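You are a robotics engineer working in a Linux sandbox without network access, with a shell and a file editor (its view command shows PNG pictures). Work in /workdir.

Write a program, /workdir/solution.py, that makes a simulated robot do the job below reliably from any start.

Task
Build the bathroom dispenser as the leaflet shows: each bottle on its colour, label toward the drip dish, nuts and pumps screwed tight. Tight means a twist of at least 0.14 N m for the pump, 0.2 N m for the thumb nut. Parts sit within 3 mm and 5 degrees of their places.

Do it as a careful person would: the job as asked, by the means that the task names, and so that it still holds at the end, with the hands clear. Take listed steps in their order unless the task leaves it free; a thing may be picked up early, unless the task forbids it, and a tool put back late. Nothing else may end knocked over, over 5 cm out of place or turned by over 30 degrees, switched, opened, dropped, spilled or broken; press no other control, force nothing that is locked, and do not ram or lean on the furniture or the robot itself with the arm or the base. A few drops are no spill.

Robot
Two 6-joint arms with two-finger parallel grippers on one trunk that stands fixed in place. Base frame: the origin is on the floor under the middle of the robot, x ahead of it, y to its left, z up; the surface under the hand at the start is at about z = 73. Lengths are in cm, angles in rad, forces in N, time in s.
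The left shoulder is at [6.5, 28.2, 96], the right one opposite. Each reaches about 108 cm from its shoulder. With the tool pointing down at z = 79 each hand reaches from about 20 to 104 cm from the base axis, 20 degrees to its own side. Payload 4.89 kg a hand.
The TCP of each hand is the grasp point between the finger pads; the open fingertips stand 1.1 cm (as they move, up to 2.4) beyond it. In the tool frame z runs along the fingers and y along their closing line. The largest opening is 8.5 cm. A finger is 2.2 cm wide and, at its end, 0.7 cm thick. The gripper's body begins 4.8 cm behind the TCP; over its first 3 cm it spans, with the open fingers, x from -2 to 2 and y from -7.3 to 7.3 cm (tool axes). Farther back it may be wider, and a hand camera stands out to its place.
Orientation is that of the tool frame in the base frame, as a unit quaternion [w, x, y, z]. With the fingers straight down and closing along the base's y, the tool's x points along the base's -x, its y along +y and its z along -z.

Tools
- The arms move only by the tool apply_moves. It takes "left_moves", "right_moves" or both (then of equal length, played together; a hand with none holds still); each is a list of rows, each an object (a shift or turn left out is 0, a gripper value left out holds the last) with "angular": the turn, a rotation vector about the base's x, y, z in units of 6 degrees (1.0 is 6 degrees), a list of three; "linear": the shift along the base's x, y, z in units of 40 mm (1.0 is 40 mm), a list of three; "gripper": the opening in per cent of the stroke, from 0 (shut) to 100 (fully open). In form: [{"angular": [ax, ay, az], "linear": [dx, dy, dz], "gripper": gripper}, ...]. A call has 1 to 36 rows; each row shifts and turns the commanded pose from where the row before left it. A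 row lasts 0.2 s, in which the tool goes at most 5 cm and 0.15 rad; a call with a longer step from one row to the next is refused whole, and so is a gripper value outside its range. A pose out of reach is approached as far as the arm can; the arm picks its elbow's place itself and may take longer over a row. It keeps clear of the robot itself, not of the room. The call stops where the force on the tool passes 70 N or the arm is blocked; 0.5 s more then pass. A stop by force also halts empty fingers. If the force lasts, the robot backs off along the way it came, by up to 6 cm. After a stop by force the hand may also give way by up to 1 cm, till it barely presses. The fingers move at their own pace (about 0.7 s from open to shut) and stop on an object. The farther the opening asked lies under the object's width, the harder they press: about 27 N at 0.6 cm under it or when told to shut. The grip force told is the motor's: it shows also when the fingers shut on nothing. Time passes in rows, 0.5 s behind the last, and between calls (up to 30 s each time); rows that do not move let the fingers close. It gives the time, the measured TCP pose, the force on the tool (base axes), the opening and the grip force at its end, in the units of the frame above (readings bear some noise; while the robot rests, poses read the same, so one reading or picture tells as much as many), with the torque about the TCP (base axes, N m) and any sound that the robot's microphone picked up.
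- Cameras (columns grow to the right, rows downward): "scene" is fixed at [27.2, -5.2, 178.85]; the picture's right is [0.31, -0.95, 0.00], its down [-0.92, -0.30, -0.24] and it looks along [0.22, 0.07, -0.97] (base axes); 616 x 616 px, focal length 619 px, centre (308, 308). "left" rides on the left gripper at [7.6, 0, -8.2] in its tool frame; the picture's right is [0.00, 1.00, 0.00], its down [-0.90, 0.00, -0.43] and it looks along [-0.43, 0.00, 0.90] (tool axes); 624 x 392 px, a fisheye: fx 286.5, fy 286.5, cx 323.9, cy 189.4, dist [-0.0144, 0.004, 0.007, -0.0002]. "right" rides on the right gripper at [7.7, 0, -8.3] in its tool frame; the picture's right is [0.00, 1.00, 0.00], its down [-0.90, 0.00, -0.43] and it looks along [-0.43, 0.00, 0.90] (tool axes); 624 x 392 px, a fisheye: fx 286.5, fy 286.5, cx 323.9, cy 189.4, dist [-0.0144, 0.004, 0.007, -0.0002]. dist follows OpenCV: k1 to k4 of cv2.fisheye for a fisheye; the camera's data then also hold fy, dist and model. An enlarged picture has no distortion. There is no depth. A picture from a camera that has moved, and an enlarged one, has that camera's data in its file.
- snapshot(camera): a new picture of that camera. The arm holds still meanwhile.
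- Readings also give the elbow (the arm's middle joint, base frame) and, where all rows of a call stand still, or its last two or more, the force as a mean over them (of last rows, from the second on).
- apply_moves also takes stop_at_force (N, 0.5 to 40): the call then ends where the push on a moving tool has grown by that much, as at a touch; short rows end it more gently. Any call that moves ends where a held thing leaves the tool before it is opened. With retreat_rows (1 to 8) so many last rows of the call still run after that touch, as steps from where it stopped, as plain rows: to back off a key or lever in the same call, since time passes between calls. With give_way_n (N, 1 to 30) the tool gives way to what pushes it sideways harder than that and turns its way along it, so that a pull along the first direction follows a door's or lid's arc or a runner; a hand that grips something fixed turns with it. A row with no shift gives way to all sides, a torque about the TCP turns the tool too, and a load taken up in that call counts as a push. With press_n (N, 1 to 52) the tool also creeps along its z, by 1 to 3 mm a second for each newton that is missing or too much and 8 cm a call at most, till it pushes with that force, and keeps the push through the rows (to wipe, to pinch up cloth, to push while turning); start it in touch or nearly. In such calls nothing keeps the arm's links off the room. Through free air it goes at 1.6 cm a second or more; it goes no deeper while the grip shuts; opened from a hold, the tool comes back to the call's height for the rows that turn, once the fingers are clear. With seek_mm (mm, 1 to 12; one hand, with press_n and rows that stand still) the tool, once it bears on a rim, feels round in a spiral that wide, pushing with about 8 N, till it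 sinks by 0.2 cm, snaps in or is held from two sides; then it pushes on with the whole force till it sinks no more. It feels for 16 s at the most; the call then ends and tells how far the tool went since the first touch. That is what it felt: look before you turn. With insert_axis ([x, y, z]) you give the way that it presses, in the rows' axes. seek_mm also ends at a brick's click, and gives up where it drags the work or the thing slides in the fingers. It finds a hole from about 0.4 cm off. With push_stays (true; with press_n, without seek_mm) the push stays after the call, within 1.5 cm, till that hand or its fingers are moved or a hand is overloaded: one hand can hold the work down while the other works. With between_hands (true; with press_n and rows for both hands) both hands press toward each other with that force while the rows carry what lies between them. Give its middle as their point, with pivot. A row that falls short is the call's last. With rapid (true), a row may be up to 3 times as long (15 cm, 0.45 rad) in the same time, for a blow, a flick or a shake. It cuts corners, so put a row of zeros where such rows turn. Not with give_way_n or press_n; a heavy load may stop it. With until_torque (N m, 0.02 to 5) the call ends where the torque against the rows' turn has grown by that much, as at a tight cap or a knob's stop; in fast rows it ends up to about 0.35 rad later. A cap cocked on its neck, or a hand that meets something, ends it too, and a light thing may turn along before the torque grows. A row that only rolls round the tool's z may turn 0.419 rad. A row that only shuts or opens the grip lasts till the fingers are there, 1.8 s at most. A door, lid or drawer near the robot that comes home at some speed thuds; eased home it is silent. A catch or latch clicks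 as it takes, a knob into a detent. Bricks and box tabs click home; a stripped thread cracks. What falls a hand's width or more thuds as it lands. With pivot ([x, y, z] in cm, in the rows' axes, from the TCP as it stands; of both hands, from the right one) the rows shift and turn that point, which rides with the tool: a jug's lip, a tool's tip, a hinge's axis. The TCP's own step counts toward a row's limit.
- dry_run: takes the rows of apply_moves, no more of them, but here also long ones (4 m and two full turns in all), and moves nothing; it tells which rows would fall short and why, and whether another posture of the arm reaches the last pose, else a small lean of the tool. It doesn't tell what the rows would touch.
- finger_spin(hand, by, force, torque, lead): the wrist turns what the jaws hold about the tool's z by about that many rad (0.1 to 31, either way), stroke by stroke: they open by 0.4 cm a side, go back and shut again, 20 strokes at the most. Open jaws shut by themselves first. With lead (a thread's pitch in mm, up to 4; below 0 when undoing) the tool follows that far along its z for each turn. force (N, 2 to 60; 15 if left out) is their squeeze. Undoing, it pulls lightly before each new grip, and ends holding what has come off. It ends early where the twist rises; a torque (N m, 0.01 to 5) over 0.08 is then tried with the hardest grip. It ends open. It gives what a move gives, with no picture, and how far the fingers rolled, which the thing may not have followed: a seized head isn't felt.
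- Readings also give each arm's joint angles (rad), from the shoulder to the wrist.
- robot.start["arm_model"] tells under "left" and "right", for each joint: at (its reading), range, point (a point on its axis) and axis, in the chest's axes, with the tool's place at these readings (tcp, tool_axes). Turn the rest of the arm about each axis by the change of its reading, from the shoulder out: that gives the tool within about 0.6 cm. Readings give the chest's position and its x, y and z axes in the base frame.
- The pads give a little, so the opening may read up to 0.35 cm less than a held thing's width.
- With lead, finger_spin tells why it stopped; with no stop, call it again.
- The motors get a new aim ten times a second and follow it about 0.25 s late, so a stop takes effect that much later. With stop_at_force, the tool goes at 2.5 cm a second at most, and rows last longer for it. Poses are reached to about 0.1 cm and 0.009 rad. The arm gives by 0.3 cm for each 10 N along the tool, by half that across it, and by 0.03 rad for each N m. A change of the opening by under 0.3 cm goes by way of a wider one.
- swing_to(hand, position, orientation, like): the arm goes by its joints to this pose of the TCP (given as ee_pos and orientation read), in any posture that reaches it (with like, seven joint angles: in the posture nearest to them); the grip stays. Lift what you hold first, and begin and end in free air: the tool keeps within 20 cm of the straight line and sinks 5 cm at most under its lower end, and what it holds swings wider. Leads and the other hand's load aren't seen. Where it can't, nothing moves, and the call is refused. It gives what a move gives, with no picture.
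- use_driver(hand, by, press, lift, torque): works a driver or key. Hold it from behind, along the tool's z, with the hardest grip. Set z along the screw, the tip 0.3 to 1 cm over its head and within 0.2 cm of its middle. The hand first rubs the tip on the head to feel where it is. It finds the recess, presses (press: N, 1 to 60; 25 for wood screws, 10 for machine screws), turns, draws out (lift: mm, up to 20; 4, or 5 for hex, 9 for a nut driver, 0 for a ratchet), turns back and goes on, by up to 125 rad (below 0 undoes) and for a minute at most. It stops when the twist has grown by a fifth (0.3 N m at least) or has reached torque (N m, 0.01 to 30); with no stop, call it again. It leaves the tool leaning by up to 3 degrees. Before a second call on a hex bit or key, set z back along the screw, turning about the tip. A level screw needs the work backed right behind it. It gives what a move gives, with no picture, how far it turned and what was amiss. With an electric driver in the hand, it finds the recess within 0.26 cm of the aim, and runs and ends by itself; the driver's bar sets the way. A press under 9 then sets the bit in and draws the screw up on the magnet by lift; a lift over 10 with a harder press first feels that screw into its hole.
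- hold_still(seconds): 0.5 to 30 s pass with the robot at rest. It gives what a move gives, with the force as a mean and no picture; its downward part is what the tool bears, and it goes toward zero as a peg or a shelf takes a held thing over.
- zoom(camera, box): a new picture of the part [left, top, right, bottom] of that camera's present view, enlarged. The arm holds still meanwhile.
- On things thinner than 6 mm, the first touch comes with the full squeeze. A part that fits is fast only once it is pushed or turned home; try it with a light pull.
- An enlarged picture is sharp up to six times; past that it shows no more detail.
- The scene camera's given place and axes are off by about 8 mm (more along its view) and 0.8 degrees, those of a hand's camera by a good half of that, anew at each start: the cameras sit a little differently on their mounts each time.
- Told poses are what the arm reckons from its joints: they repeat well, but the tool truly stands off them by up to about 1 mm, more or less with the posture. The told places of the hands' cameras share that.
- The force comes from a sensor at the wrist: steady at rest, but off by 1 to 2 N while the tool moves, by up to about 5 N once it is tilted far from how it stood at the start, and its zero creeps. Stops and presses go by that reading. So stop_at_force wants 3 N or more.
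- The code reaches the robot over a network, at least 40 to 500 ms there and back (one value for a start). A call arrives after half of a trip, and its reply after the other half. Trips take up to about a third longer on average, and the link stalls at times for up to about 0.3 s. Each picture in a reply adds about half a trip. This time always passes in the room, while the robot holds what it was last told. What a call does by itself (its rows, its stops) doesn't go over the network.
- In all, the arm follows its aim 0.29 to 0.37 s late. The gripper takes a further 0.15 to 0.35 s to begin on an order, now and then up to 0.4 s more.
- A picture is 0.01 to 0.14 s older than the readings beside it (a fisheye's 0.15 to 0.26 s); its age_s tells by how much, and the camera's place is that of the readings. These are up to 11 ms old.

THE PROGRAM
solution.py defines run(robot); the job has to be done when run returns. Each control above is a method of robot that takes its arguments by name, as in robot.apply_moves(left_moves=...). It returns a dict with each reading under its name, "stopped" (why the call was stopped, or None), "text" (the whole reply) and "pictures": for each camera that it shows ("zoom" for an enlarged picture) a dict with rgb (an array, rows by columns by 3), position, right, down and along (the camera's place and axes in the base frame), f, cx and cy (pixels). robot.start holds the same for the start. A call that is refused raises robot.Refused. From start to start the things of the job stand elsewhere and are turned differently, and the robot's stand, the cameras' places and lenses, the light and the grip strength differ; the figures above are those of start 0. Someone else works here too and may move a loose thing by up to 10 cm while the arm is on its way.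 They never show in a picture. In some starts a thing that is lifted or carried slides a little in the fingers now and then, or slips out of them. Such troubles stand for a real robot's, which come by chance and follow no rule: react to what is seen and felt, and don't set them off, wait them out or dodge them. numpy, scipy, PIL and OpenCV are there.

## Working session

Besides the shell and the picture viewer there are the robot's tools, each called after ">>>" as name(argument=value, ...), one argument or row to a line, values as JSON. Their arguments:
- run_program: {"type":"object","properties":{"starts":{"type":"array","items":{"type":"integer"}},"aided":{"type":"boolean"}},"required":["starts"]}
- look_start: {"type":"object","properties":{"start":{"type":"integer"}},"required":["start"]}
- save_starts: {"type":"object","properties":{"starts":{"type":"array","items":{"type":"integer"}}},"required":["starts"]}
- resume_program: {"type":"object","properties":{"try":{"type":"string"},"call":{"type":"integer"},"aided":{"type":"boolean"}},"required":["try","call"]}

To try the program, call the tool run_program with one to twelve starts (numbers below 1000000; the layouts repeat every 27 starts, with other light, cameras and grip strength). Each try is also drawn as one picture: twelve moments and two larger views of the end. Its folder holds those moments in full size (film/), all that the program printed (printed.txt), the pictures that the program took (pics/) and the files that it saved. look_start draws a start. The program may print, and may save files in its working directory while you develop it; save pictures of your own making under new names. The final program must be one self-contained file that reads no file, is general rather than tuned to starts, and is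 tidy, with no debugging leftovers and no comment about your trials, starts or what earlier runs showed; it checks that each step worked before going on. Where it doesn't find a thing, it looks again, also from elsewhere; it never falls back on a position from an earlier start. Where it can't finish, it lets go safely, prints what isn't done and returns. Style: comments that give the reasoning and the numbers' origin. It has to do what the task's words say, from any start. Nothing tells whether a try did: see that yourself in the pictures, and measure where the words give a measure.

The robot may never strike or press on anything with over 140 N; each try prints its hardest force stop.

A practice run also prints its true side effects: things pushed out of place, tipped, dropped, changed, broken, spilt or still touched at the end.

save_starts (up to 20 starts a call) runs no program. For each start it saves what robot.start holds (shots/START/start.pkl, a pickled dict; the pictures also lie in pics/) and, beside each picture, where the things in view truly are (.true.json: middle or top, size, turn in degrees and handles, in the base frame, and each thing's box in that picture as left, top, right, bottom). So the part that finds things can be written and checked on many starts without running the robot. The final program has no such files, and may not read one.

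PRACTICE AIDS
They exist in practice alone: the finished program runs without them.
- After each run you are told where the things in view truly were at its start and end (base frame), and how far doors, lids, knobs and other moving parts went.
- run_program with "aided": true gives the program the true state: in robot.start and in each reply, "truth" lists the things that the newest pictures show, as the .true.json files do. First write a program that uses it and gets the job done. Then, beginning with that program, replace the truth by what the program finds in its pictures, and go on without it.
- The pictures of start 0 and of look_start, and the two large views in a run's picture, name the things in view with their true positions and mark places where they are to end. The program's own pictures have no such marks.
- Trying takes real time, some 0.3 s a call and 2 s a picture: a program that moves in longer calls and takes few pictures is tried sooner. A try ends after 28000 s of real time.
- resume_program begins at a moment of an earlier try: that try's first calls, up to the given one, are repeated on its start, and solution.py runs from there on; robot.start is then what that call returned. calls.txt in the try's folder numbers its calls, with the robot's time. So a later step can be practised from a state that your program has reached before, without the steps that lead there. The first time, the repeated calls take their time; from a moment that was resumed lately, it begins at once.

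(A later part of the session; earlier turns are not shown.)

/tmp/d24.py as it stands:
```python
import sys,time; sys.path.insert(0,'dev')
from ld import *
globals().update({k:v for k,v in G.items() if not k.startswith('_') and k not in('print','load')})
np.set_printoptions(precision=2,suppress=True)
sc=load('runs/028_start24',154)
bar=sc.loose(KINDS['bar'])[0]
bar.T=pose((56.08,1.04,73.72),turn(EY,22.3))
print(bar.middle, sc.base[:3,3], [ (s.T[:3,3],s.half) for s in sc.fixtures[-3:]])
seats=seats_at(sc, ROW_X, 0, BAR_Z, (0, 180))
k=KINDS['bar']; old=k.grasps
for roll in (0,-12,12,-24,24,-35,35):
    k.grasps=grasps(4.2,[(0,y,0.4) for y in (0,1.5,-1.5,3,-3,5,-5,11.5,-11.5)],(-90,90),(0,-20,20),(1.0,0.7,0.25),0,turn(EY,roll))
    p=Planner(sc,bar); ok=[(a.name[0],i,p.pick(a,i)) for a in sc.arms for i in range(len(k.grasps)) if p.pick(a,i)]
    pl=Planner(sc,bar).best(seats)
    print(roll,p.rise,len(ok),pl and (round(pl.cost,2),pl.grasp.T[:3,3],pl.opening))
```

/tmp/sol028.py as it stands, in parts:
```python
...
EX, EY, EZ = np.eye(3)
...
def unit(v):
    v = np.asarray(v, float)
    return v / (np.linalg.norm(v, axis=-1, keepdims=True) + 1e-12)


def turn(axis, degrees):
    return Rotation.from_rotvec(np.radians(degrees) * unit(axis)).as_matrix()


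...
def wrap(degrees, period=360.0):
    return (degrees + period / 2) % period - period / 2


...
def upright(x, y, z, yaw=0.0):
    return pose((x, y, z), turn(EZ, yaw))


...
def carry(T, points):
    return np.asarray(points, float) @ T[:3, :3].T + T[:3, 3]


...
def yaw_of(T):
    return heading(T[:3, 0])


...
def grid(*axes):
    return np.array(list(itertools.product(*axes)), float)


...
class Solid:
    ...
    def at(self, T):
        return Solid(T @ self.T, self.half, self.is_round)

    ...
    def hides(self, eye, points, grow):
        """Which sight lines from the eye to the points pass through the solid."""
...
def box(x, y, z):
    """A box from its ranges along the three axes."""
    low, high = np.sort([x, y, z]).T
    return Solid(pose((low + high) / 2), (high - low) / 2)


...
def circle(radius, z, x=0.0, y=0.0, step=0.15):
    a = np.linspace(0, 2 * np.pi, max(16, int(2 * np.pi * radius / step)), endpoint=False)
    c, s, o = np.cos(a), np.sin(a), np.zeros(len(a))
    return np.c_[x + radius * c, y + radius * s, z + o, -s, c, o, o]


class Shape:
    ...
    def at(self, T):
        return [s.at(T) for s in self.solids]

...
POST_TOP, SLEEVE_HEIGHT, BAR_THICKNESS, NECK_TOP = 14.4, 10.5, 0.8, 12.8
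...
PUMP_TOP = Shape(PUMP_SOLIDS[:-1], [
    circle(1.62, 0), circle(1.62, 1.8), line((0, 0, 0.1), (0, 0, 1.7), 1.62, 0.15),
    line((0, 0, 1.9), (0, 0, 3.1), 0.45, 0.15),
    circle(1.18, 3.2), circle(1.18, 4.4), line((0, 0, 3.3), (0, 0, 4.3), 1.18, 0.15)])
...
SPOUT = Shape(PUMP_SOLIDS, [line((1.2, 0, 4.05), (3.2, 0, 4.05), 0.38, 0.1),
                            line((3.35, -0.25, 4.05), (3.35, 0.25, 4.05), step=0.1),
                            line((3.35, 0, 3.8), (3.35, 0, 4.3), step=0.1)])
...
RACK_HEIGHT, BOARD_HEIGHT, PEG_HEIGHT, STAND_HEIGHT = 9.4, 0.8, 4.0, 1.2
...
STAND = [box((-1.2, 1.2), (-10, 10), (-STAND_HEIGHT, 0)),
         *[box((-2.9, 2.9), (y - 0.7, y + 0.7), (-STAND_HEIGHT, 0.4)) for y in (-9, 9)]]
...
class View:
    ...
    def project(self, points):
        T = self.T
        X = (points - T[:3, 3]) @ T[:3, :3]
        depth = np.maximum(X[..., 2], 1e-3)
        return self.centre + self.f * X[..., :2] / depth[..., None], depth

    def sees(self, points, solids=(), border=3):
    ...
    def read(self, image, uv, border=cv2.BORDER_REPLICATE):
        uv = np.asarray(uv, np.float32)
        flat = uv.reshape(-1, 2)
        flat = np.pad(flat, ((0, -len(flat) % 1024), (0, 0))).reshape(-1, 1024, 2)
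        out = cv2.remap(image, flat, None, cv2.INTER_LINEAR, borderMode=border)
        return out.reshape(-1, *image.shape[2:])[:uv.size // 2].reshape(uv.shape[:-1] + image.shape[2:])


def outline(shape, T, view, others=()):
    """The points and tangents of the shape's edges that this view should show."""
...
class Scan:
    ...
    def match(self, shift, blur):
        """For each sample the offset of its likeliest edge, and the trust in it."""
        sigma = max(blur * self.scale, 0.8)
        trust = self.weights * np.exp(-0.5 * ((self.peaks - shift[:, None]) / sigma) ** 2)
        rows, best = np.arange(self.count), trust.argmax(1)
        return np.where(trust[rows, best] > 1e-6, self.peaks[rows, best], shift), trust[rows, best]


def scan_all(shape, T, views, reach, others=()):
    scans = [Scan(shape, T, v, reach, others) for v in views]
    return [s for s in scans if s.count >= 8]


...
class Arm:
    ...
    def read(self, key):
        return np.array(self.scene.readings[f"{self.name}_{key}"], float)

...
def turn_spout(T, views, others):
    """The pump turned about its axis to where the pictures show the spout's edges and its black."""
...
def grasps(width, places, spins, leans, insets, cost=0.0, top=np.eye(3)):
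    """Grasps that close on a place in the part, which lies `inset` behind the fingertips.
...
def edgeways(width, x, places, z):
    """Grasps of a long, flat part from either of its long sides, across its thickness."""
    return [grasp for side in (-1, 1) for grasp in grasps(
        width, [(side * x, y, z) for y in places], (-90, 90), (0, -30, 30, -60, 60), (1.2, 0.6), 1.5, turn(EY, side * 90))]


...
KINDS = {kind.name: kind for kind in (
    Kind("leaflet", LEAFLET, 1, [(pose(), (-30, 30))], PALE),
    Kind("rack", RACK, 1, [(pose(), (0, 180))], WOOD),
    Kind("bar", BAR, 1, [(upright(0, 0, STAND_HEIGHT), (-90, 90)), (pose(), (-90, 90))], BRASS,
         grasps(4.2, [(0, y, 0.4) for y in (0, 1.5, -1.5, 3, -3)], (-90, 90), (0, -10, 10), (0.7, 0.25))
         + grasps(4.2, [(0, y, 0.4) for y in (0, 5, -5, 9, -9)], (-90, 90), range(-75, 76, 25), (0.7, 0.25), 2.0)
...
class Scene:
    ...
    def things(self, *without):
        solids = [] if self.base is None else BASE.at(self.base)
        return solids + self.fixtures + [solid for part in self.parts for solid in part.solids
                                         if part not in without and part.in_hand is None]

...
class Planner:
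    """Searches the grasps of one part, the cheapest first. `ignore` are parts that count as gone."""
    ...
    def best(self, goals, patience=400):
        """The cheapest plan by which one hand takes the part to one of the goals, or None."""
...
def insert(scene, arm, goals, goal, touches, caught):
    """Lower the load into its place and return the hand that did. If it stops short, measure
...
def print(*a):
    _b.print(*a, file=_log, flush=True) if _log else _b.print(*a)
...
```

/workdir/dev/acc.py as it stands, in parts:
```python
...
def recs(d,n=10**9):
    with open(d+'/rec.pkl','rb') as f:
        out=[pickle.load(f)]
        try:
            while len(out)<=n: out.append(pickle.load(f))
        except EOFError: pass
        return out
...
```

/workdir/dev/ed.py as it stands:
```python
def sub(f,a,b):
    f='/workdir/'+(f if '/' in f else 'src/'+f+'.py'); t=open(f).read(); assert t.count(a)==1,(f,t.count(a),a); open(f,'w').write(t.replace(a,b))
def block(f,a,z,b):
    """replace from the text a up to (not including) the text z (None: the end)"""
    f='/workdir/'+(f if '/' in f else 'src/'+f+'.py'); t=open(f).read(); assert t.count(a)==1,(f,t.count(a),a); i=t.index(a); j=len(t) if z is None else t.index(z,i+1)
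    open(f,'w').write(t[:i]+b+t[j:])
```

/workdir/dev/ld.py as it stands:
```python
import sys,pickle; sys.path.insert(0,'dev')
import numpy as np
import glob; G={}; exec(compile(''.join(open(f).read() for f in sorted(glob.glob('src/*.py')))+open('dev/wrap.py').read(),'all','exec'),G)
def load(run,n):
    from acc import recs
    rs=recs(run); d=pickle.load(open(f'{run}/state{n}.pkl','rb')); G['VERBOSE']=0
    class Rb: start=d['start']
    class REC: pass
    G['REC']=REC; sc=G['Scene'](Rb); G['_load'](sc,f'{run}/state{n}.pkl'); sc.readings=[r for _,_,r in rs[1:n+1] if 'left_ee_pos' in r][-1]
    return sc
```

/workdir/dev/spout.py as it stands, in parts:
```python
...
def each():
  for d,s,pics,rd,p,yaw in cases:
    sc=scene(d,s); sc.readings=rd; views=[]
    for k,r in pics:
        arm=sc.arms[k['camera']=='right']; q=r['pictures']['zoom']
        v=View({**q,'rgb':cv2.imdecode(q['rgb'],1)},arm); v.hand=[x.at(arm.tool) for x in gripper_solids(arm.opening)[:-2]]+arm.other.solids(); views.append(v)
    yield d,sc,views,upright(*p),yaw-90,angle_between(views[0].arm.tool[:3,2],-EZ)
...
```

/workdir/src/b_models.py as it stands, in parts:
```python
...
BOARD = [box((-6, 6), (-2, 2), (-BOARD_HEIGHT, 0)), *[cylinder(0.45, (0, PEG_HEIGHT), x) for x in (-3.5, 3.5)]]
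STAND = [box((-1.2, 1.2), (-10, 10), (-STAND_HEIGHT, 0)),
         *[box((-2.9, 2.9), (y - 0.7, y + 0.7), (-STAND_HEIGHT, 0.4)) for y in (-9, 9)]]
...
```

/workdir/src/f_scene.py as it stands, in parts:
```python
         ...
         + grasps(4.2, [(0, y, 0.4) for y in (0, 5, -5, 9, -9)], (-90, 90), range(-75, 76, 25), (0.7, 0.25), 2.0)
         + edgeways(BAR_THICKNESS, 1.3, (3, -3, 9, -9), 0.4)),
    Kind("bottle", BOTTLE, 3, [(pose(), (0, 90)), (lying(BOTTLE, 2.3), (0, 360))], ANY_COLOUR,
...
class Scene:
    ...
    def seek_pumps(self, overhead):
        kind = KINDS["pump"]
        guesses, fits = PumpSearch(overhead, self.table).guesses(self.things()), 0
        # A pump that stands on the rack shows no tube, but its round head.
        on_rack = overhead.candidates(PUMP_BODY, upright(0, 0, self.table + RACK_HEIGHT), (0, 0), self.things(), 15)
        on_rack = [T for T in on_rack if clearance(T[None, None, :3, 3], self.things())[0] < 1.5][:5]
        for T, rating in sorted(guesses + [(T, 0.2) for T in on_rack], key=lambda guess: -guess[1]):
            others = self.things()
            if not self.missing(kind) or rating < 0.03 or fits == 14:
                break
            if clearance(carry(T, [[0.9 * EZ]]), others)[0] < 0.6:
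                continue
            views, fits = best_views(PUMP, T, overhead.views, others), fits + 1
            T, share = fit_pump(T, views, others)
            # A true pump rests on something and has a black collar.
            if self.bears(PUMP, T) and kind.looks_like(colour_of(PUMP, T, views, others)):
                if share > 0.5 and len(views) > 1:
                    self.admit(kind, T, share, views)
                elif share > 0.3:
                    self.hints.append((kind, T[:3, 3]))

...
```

View /workdir/dev/v.png

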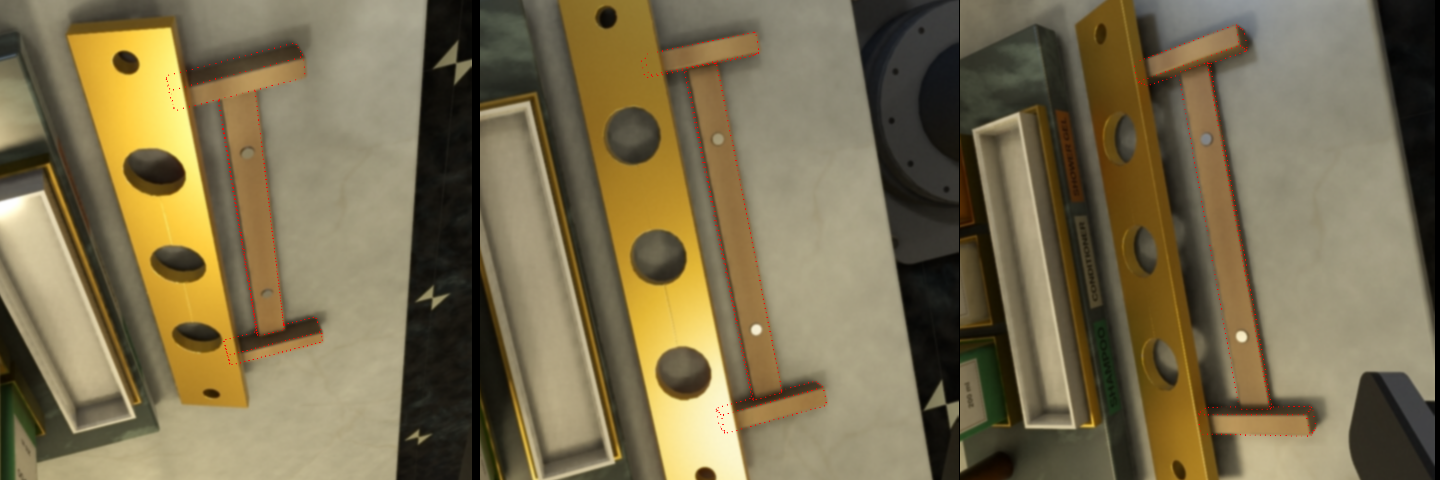

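```bash
cd /workdir; cat > /tmp/e4.py <<'E'
import sys; sys.path.insert(0,'/workdir/dev')
from ed import *
block('b_models','STAND = [box','# An A3','''STAND = [box((-0.85, 0.85), (-9, 9), (-STAND_HEIGHT, -0.7)),
         *[box((-2.85, 2.85), (y - 0.55, y + 0.55), (-STAND_HEIGHT, 0)) for y in (-9.2, 9.2)]]
''')
sub('f_scene','''         + edgeways(BAR_THICKNESS''','''         + [grasp for roll in (-12, 12, -24, 24) for grasp in grasps(  # for a bar that leans on something
             4.2, [(0, y, 0.4) for y in (0, 3, -3, 6, -6, 11.5, -11.5)], (-90, 90), (0, -20, 20), (1.0, 0.8),
             1.5 + abs(roll) / 24, turn(EY, roll))]
         + edgeways(BAR_THICKNESS''')
sub('f_scene','self.things())[0] < 1.5][:5]','self.things())[0] < 2.3][:5]')
E
python3 /tmp/e4.py; cat >> /tmp/d24.py <<'E'
E
python3 - <<'E'
t=open('/tmp/d24.py').read()
t=t[:t.index("k=KINDS['bar']")]+'''
sc.fixtures=sc.fixtures[:-3]+[s.at(upright(52.05,1.08,74.2)) for s in STAND]
for roll in (22.3,):
  pl=Planner(sc,bar).best(seats); print(pl and (round(pl.cost,2),pl.grasp.T,pl.opening))
'''
open('/tmp/d24.py','w').write(t)
E
python3 /tmp/d24.py
cat > dev/spout2.py <<'E'
"""hover views before pump grips, with the true yaw"""
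import sys,re,glob,pickle,os; sys.path.insert(0,'dev')
import spout
from spout import *
cases=[]
if os.path.exists('/tmp/spout2.pkl'): cases=pickle.load(open('/tmp/spout2.pkl','rb'))
else:
  for d in sorted(glob.glob('runs/028_*')):
    rs=recs(d); st=sorted(int(f[5:-4]) for f in os.listdir(d) if f.startswith('state')); last=None
    for n in range(1,len(rs)-1):
        nm,k,r=rs[n]
        if 'left_ee_pos' in r: last=r
        if nm=='zoom' and rs[n-1][0]!='zoom' and rs[n+1][0]!='zoom':
            h=k['camera']; p=np.array(last[h+'_ee_pos'])
            if abs(last[h+'_opening']-4.65)<0.1 and 95<p[2]<97:
                tr=[t for t in r.get('truth',[]) if t['name'].startswith('pump') and np.linalg.norm(np.array(t['centre'][:2])-p[:2])<2 and t['centre'][2]>83]
                if tr: cases.append((d,max(s for s in st if s<n),[(k,{'pictures':r['pictures']})],last,[*p[:2],tr[0]['centre'][2]+2.15],tr[0]['yaw']))
  pickle.dump(cases,open('/tmp/spout2.pkl','wb'))
spout.cases=cases
if __name__=='__main__':
  print(len(cases)); print(*[f"{d[14:]}:{round(wrap(yaw_of(turn_spout(T,views,sc.things()))-yaw))}" for d,sc,views,T,yaw,slant in each()])
E
python3 dev/spout2.py
```

```text
[ 56.23   1.04  74.09] [ 66.03   1.1   73.  ] [(array([ 52.05,   1.11,  73.52]), array([  1.2,  10. ,   0.6])), (array([52.04, -7.89, 73.72]), array([ 2.9,  0.7,  0.8])), (array([ 52.05,  10.11,  73.72]), array([ 2.9,  0.7,  0.8]))]
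None
73
10:5 10:-1 10:5 10:1 10:-1 10:-3 10:-1 10:1 10:-3 14:4 14:-4 14:0 14:1 14:6 14:1 14:-1 14:-1 14:-3 15:149 15:1 15:3 15:2 15:-2 15:2 15:-2 15:-5 15:7 20:-1 20:2 20:-2 20:2 20:-3 20:3 20:-2 20:4 20:0 26:-2 26:-1 26:2 26:-2 26:2 26:-1 3:-96 3:-72 3:-64 6:1 6:-7 6:4 6:2 6:1 6:-2 6:1 6:1 6:2 6:-3 7:4 7:-2 7:-2 7:5 7:9 7:-3 7:4 7:3 7:0 8:1 8:-4 8:0 8:158 8:0 8:-3 8:2 8:1 8:-3
```

```bash
cd /workdir; cat > /tmp/sp3.py <<'E'
import sys; sys.path.insert(0,'dev')
from spout2 import *
ims=[]
for i,(d,sc,views,T,yaw,slant) in enumerate(each()):
    if i in (18,43,67,56):
        v=views[0]; im=np.clip(np.exp(v.tone)-25,0,255).astype(np.uint8)[...,::-1].copy()
        for S,c in ((T@upright(0,0,0,yaw),(0,255,0)),(turn_spout(T,views,sc.things()),(0,0,255))):
            for u in v.project(outline(SPOUT,S,v)[0])[0]: cv2.circle(im,tuple(np.rint(u).astype(int).tolist()),1,c,-1)
        u=v.project(carry(T,3*EZ)[None])[0][0].astype(int); ims.append(cv2.warpAffine(im,np.float32([[1.1,0,175-1.1*u[0]],[0,1.1,175-1.1*u[1]]]),(350,350)))
cv2.imwrite('dev/v.png',np.hstack(ims))
E
python3 /tmp/sp3.py
```

```text
(no output)
```

View /workdir/dev/v.png

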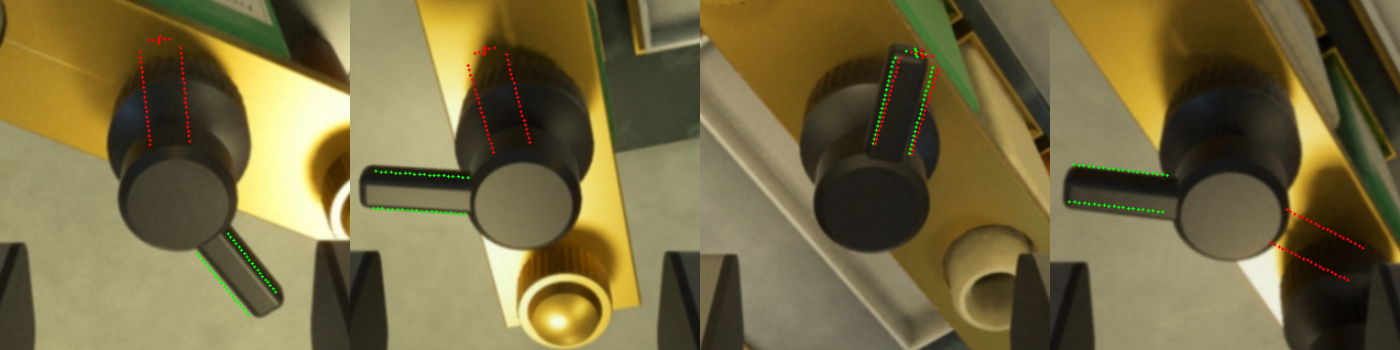

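```bash
cd /workdir; cat > /tmp/sp4.py <<'E'
import sys; sys.path.insert(0,'dev')
import spout
from spout import *
c1=list(spout.cases)
import spout2
def scores(T,views,others):
    E,D=[],[]
    for spin in range(0,360,8):
        S=T@upright(0,0,0,spin); e=[];dd=[]
        points=carry(S,grid(np.linspace(1.4,3.2,10),[0],[4.05]))
        for view in views:
            sc_=scan_all(SPOUT,S,[view],0.3,others)
            e.append([sum((scan.match(np.zeros(scan.count),b)[1]-0.3).sum() for scan in sc_) for b in (0.12,0.2)])
            tells=view.sees(points,others)
            for solid in PUMP_TOP.at(T): tells&=~solid.hides(view.eye,points+8*unit(points-view.eye),0.1)
            side=unit(np.cross(S[:3,0],points-view.eye))
            t3=np.array([(view.read(view.tone,view.project(points+k*side)[0])-view.arm.grey).max(1) for k in (0,-0.27,0.27)])
            dd.append([(np.clip((-0.35-t)/0.3,0,1)*tells).sum() for t in (t3[0],t3.min(0))]+[tells.sum()])
        E.append(e);D.append(dd)
    return np.array(E),np.array(D)
RR=[]
for cs in (c1,spout2.cases):
    spout.cases=cs; RR.append([(d,slant,yaw,*scores(T,views,sc.things())) for d,sc,views,T,yaw,slant in each()])
pickle.dump(RR,open('/tmp/sp4.pkl','wb'))
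E
python3 /tmp/sp4.py; cat > /tmp/sp5.py <<'E'
import pickle,numpy as np
RR=pickle.load(open('/tmp/sp4.pkl','rb')); wrap=lambda a:(a+180)%360-180
ang=np.arange(45)*8
for b in (0,1):
 for m in (0,1):
  for w,c in ((0,0),(1,1),(2,1),(3,1),(1,.8),(2,.8),(3,.7)):
    out=[]
    for R,cols in ((RR[0],[0,1]),(RR[0],[0]),(RR[1],[0])):
        S=[(E[...,b]+w*(D[...,m]-c*D[...,2]))[:,cols].sum(1) for d,s,yaw,E,D in R]
        mar=np.array([s[abs(wrap(ang-r[2]))<13].max()-s[abs(wrap(ang-r[2]))>20].max() for s,r in zip(S,R)])
        out.append(f'{(mar<0).sum():2d} ({np.sort(mar)[:3].round(0)})')
    print(b,m,w,c,*out)
E
python3 /tmp/sp5.py
```

```text
0 0 0 0  7 ([-22.  -8.  -7.]) 12 ([-8. -7. -5.])  4 ([-1. -1. -0.])
0 0 1 1  1 ([-14.   2.   4.]) 10 ([-5. -5. -5.])  6 ([-6. -5. -4.])
0 0 2 1  1 ([-11.   6.   6.])  9 ([-10.  -5.  -5.])  6 ([-10.  -9.  -9.])
0 0 3 1  1 ([-11.   2.   6.])  9 ([-13.  -5.  -5.])  7 ([-15. -10.  -9.])
0 0 1 0.8  1 ([-14.   2.   4.])  9 ([-5. -5. -3.])  3 ([-4. -3. -2.])
0 0 2 0.8  1 ([-10.   7.   7.])  7 ([-7. -5. -4.])  5 ([-6. -6. -6.])
0 0 3 0.7  1 ([-10.   4.   8.])  4 ([-6. -6. -4.])  5 ([-7. -2. -2.])
0 1 0 0  7 ([-22.  -8.  -7.]) 12 ([-8. -7. -5.])  4 ([-1. -1. -0.])
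0 1 1 1  2 ([-17.  -4.   3.]) 11 ([-5. -5. -5.])  1 ([-1.  0.  1.])
0 1 2 1  2 ([-17.  -1.   5.]) 12 ([-5. -5. -5.])  1 ([-1.  0.  1.])
0 1 3 1  1 ([-20.   2.   5.]) 12 ([-5. -5. -5.])  1 ([-1.  1.  2.])
0 1 1 0.8  2 ([-18.  -4.   3.])  9 ([-5. -5. -4.])  0 ([1. 2. 2.])
0 1 2 0.8  2 ([-16.  -1.   5.])  8 ([-5. -4. -4.])  0 ([2. 4. 4.])
0 1 3 0.7  1 ([-19.   1.   5.])  6 ([-6. -4. -4.])  0 ([5. 7. 7.])
1 0 0 0  9 ([-24. -12. -11.]) 17 ([-8. -8. -6.])  2 ([-1. -0.  0.])
1 0 1 1  1 ([-15.   0.   1.]) 16 ([-6. -5. -5.])  5 ([-4. -3. -3.])
1 0 2 1  1 ([-13.   4.   6.]) 14 ([-9. -6. -5.])  6 ([-9. -3. -2.])
1 0 3 1  1 ([-13.   0.   7.]) 13 ([-12.  -6.  -5.])  6 ([-12.  -6.  -3.])
1 0 1 0.8  1 ([-16.   1.   1.]) 13 ([-5. -5. -4.])  4 ([-2. -2. -1.])
1 0 2 0.8  1 ([-12.   5.   7.]) 10 ([-6. -5. -5.])  1 ([-5.  0.  1.])
1 0 3 0.7  1 ([-12.   2.   8.])  5 ([-6. -6. -5.])  1 ([-5.  2.  2.])
1 1 0 0  9 ([-24. -12. -11.]) 17 ([-8. -8. -6.])  2 ([-1. -0.  0.])
1 1 1 1  3 ([-19.  -4.  -1.]) 17 ([-6. -6. -5.])  0 ([2. 2. 2.])
1 1 2 1  2 ([-20.  -1.   5.]) 17 ([-6. -5. -5.])  0 ([2. 2. 2.])
1 1 3 1  1 ([-22.   1.   5.]) 17 ([-6. -5. -5.])  0 ([1. 2. 2.])
1 1 1 0.8  3 ([-20.  -5.  -1.]) 15 ([-6. -5. -5.])  0 ([3. 4. 4.])
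1 1 2 0.8  2 ([-21.  -3.   5.]) 12 ([-6. -5. -5.])  0 ([5. 5. 5.])
1 1 3 0.7  2 ([-24.  -1.   5.])  8 ([-6. -6. -6.])  0 ([6. 6. 7.])
```

```bash
cd /workdir; ls; wc -l src/*.py
```

```text
dev
pics
runs
shots
solution.py
src
start0
   238 src/a_geometry.py
   135 src/b_models.py
   236 src/c_fit.py
   279 src/d_arm.py
   414 src/e_find.py
   500 src/f_scene.py
   242 src/g_plan.py
   368 src/h_steps.py
   154 src/i_screw.py
    63 src/z_run.py
  2629 total
# NOTES (dev only)
Leaflet: 1 base 2 dish 3 bottles 4 sleeves 5 bar 6 nuts 7 pumps; top view shows spouts toward the dish. Pockets left->right: green, cream, orange.
27 layouts saved in shots/N (dev/m.py prints truth). Base at x 56..71,y -9..16; bar (-14,0), sleeves (+4/+11,-20.5), rack (-1,-30.5), leaflet ~(+32,-4), flask handle (-2.5,+47.8). Table z=73.
Pumps lie (head down 10 deg), or hang upright on rack edge (5,7,8,15,16,20,22,24,26), or are in the table gap (1: tilt150, 5: tilt127). Scene camera varies a lot -> use hand cameras.
apply_moves returns no pictures; zoom = 624x624 pinhole with same axes as camera. Hand camera error up to 1.2 cm along view -> self-calibrate on base (gives 0.2 mm consistency).
Dims: base 12x27x2, pockets x=2.6 pitch 6 outer 2.68 inner 2.54 top 3.3, patch 2.0; dish frame x=-3.5 outer 2.18x8.88 w .19 top 2.7; posts (2.6,+-11.6) r .38 top 14.4
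bottle half 2.3 shoulder 10.4 neck r1.2 top 12.8 ri .87; label on truth -y face. pump: collar r1.62 z0..1.8, stem .45, head r1.18 z3.2..4.4, spout z4.05 len3.35, tip -8.85 r.26
nut r1.3 h1.4, r2 1.04, r3 .9 at 1.75; sleeve r.875 ri.56 h10.5; board 12x4x.75; rack 22x4x9.4 holes r.4 pitch 7.5; bar holes R1.35 r.47
Gripper: tip 1.1 open, 2.25 at 3.4cm, 2.4 shut; pad 3.75 long; finger outer = op/2+1.25; knuckle +-7.3 open(z-3.3..-9.2), 6.6 at 3.4, 6.1 shut; box x-5.3 z-7.8..-12.2; camera x6.3..9.7 z-7.9..-11.6
```

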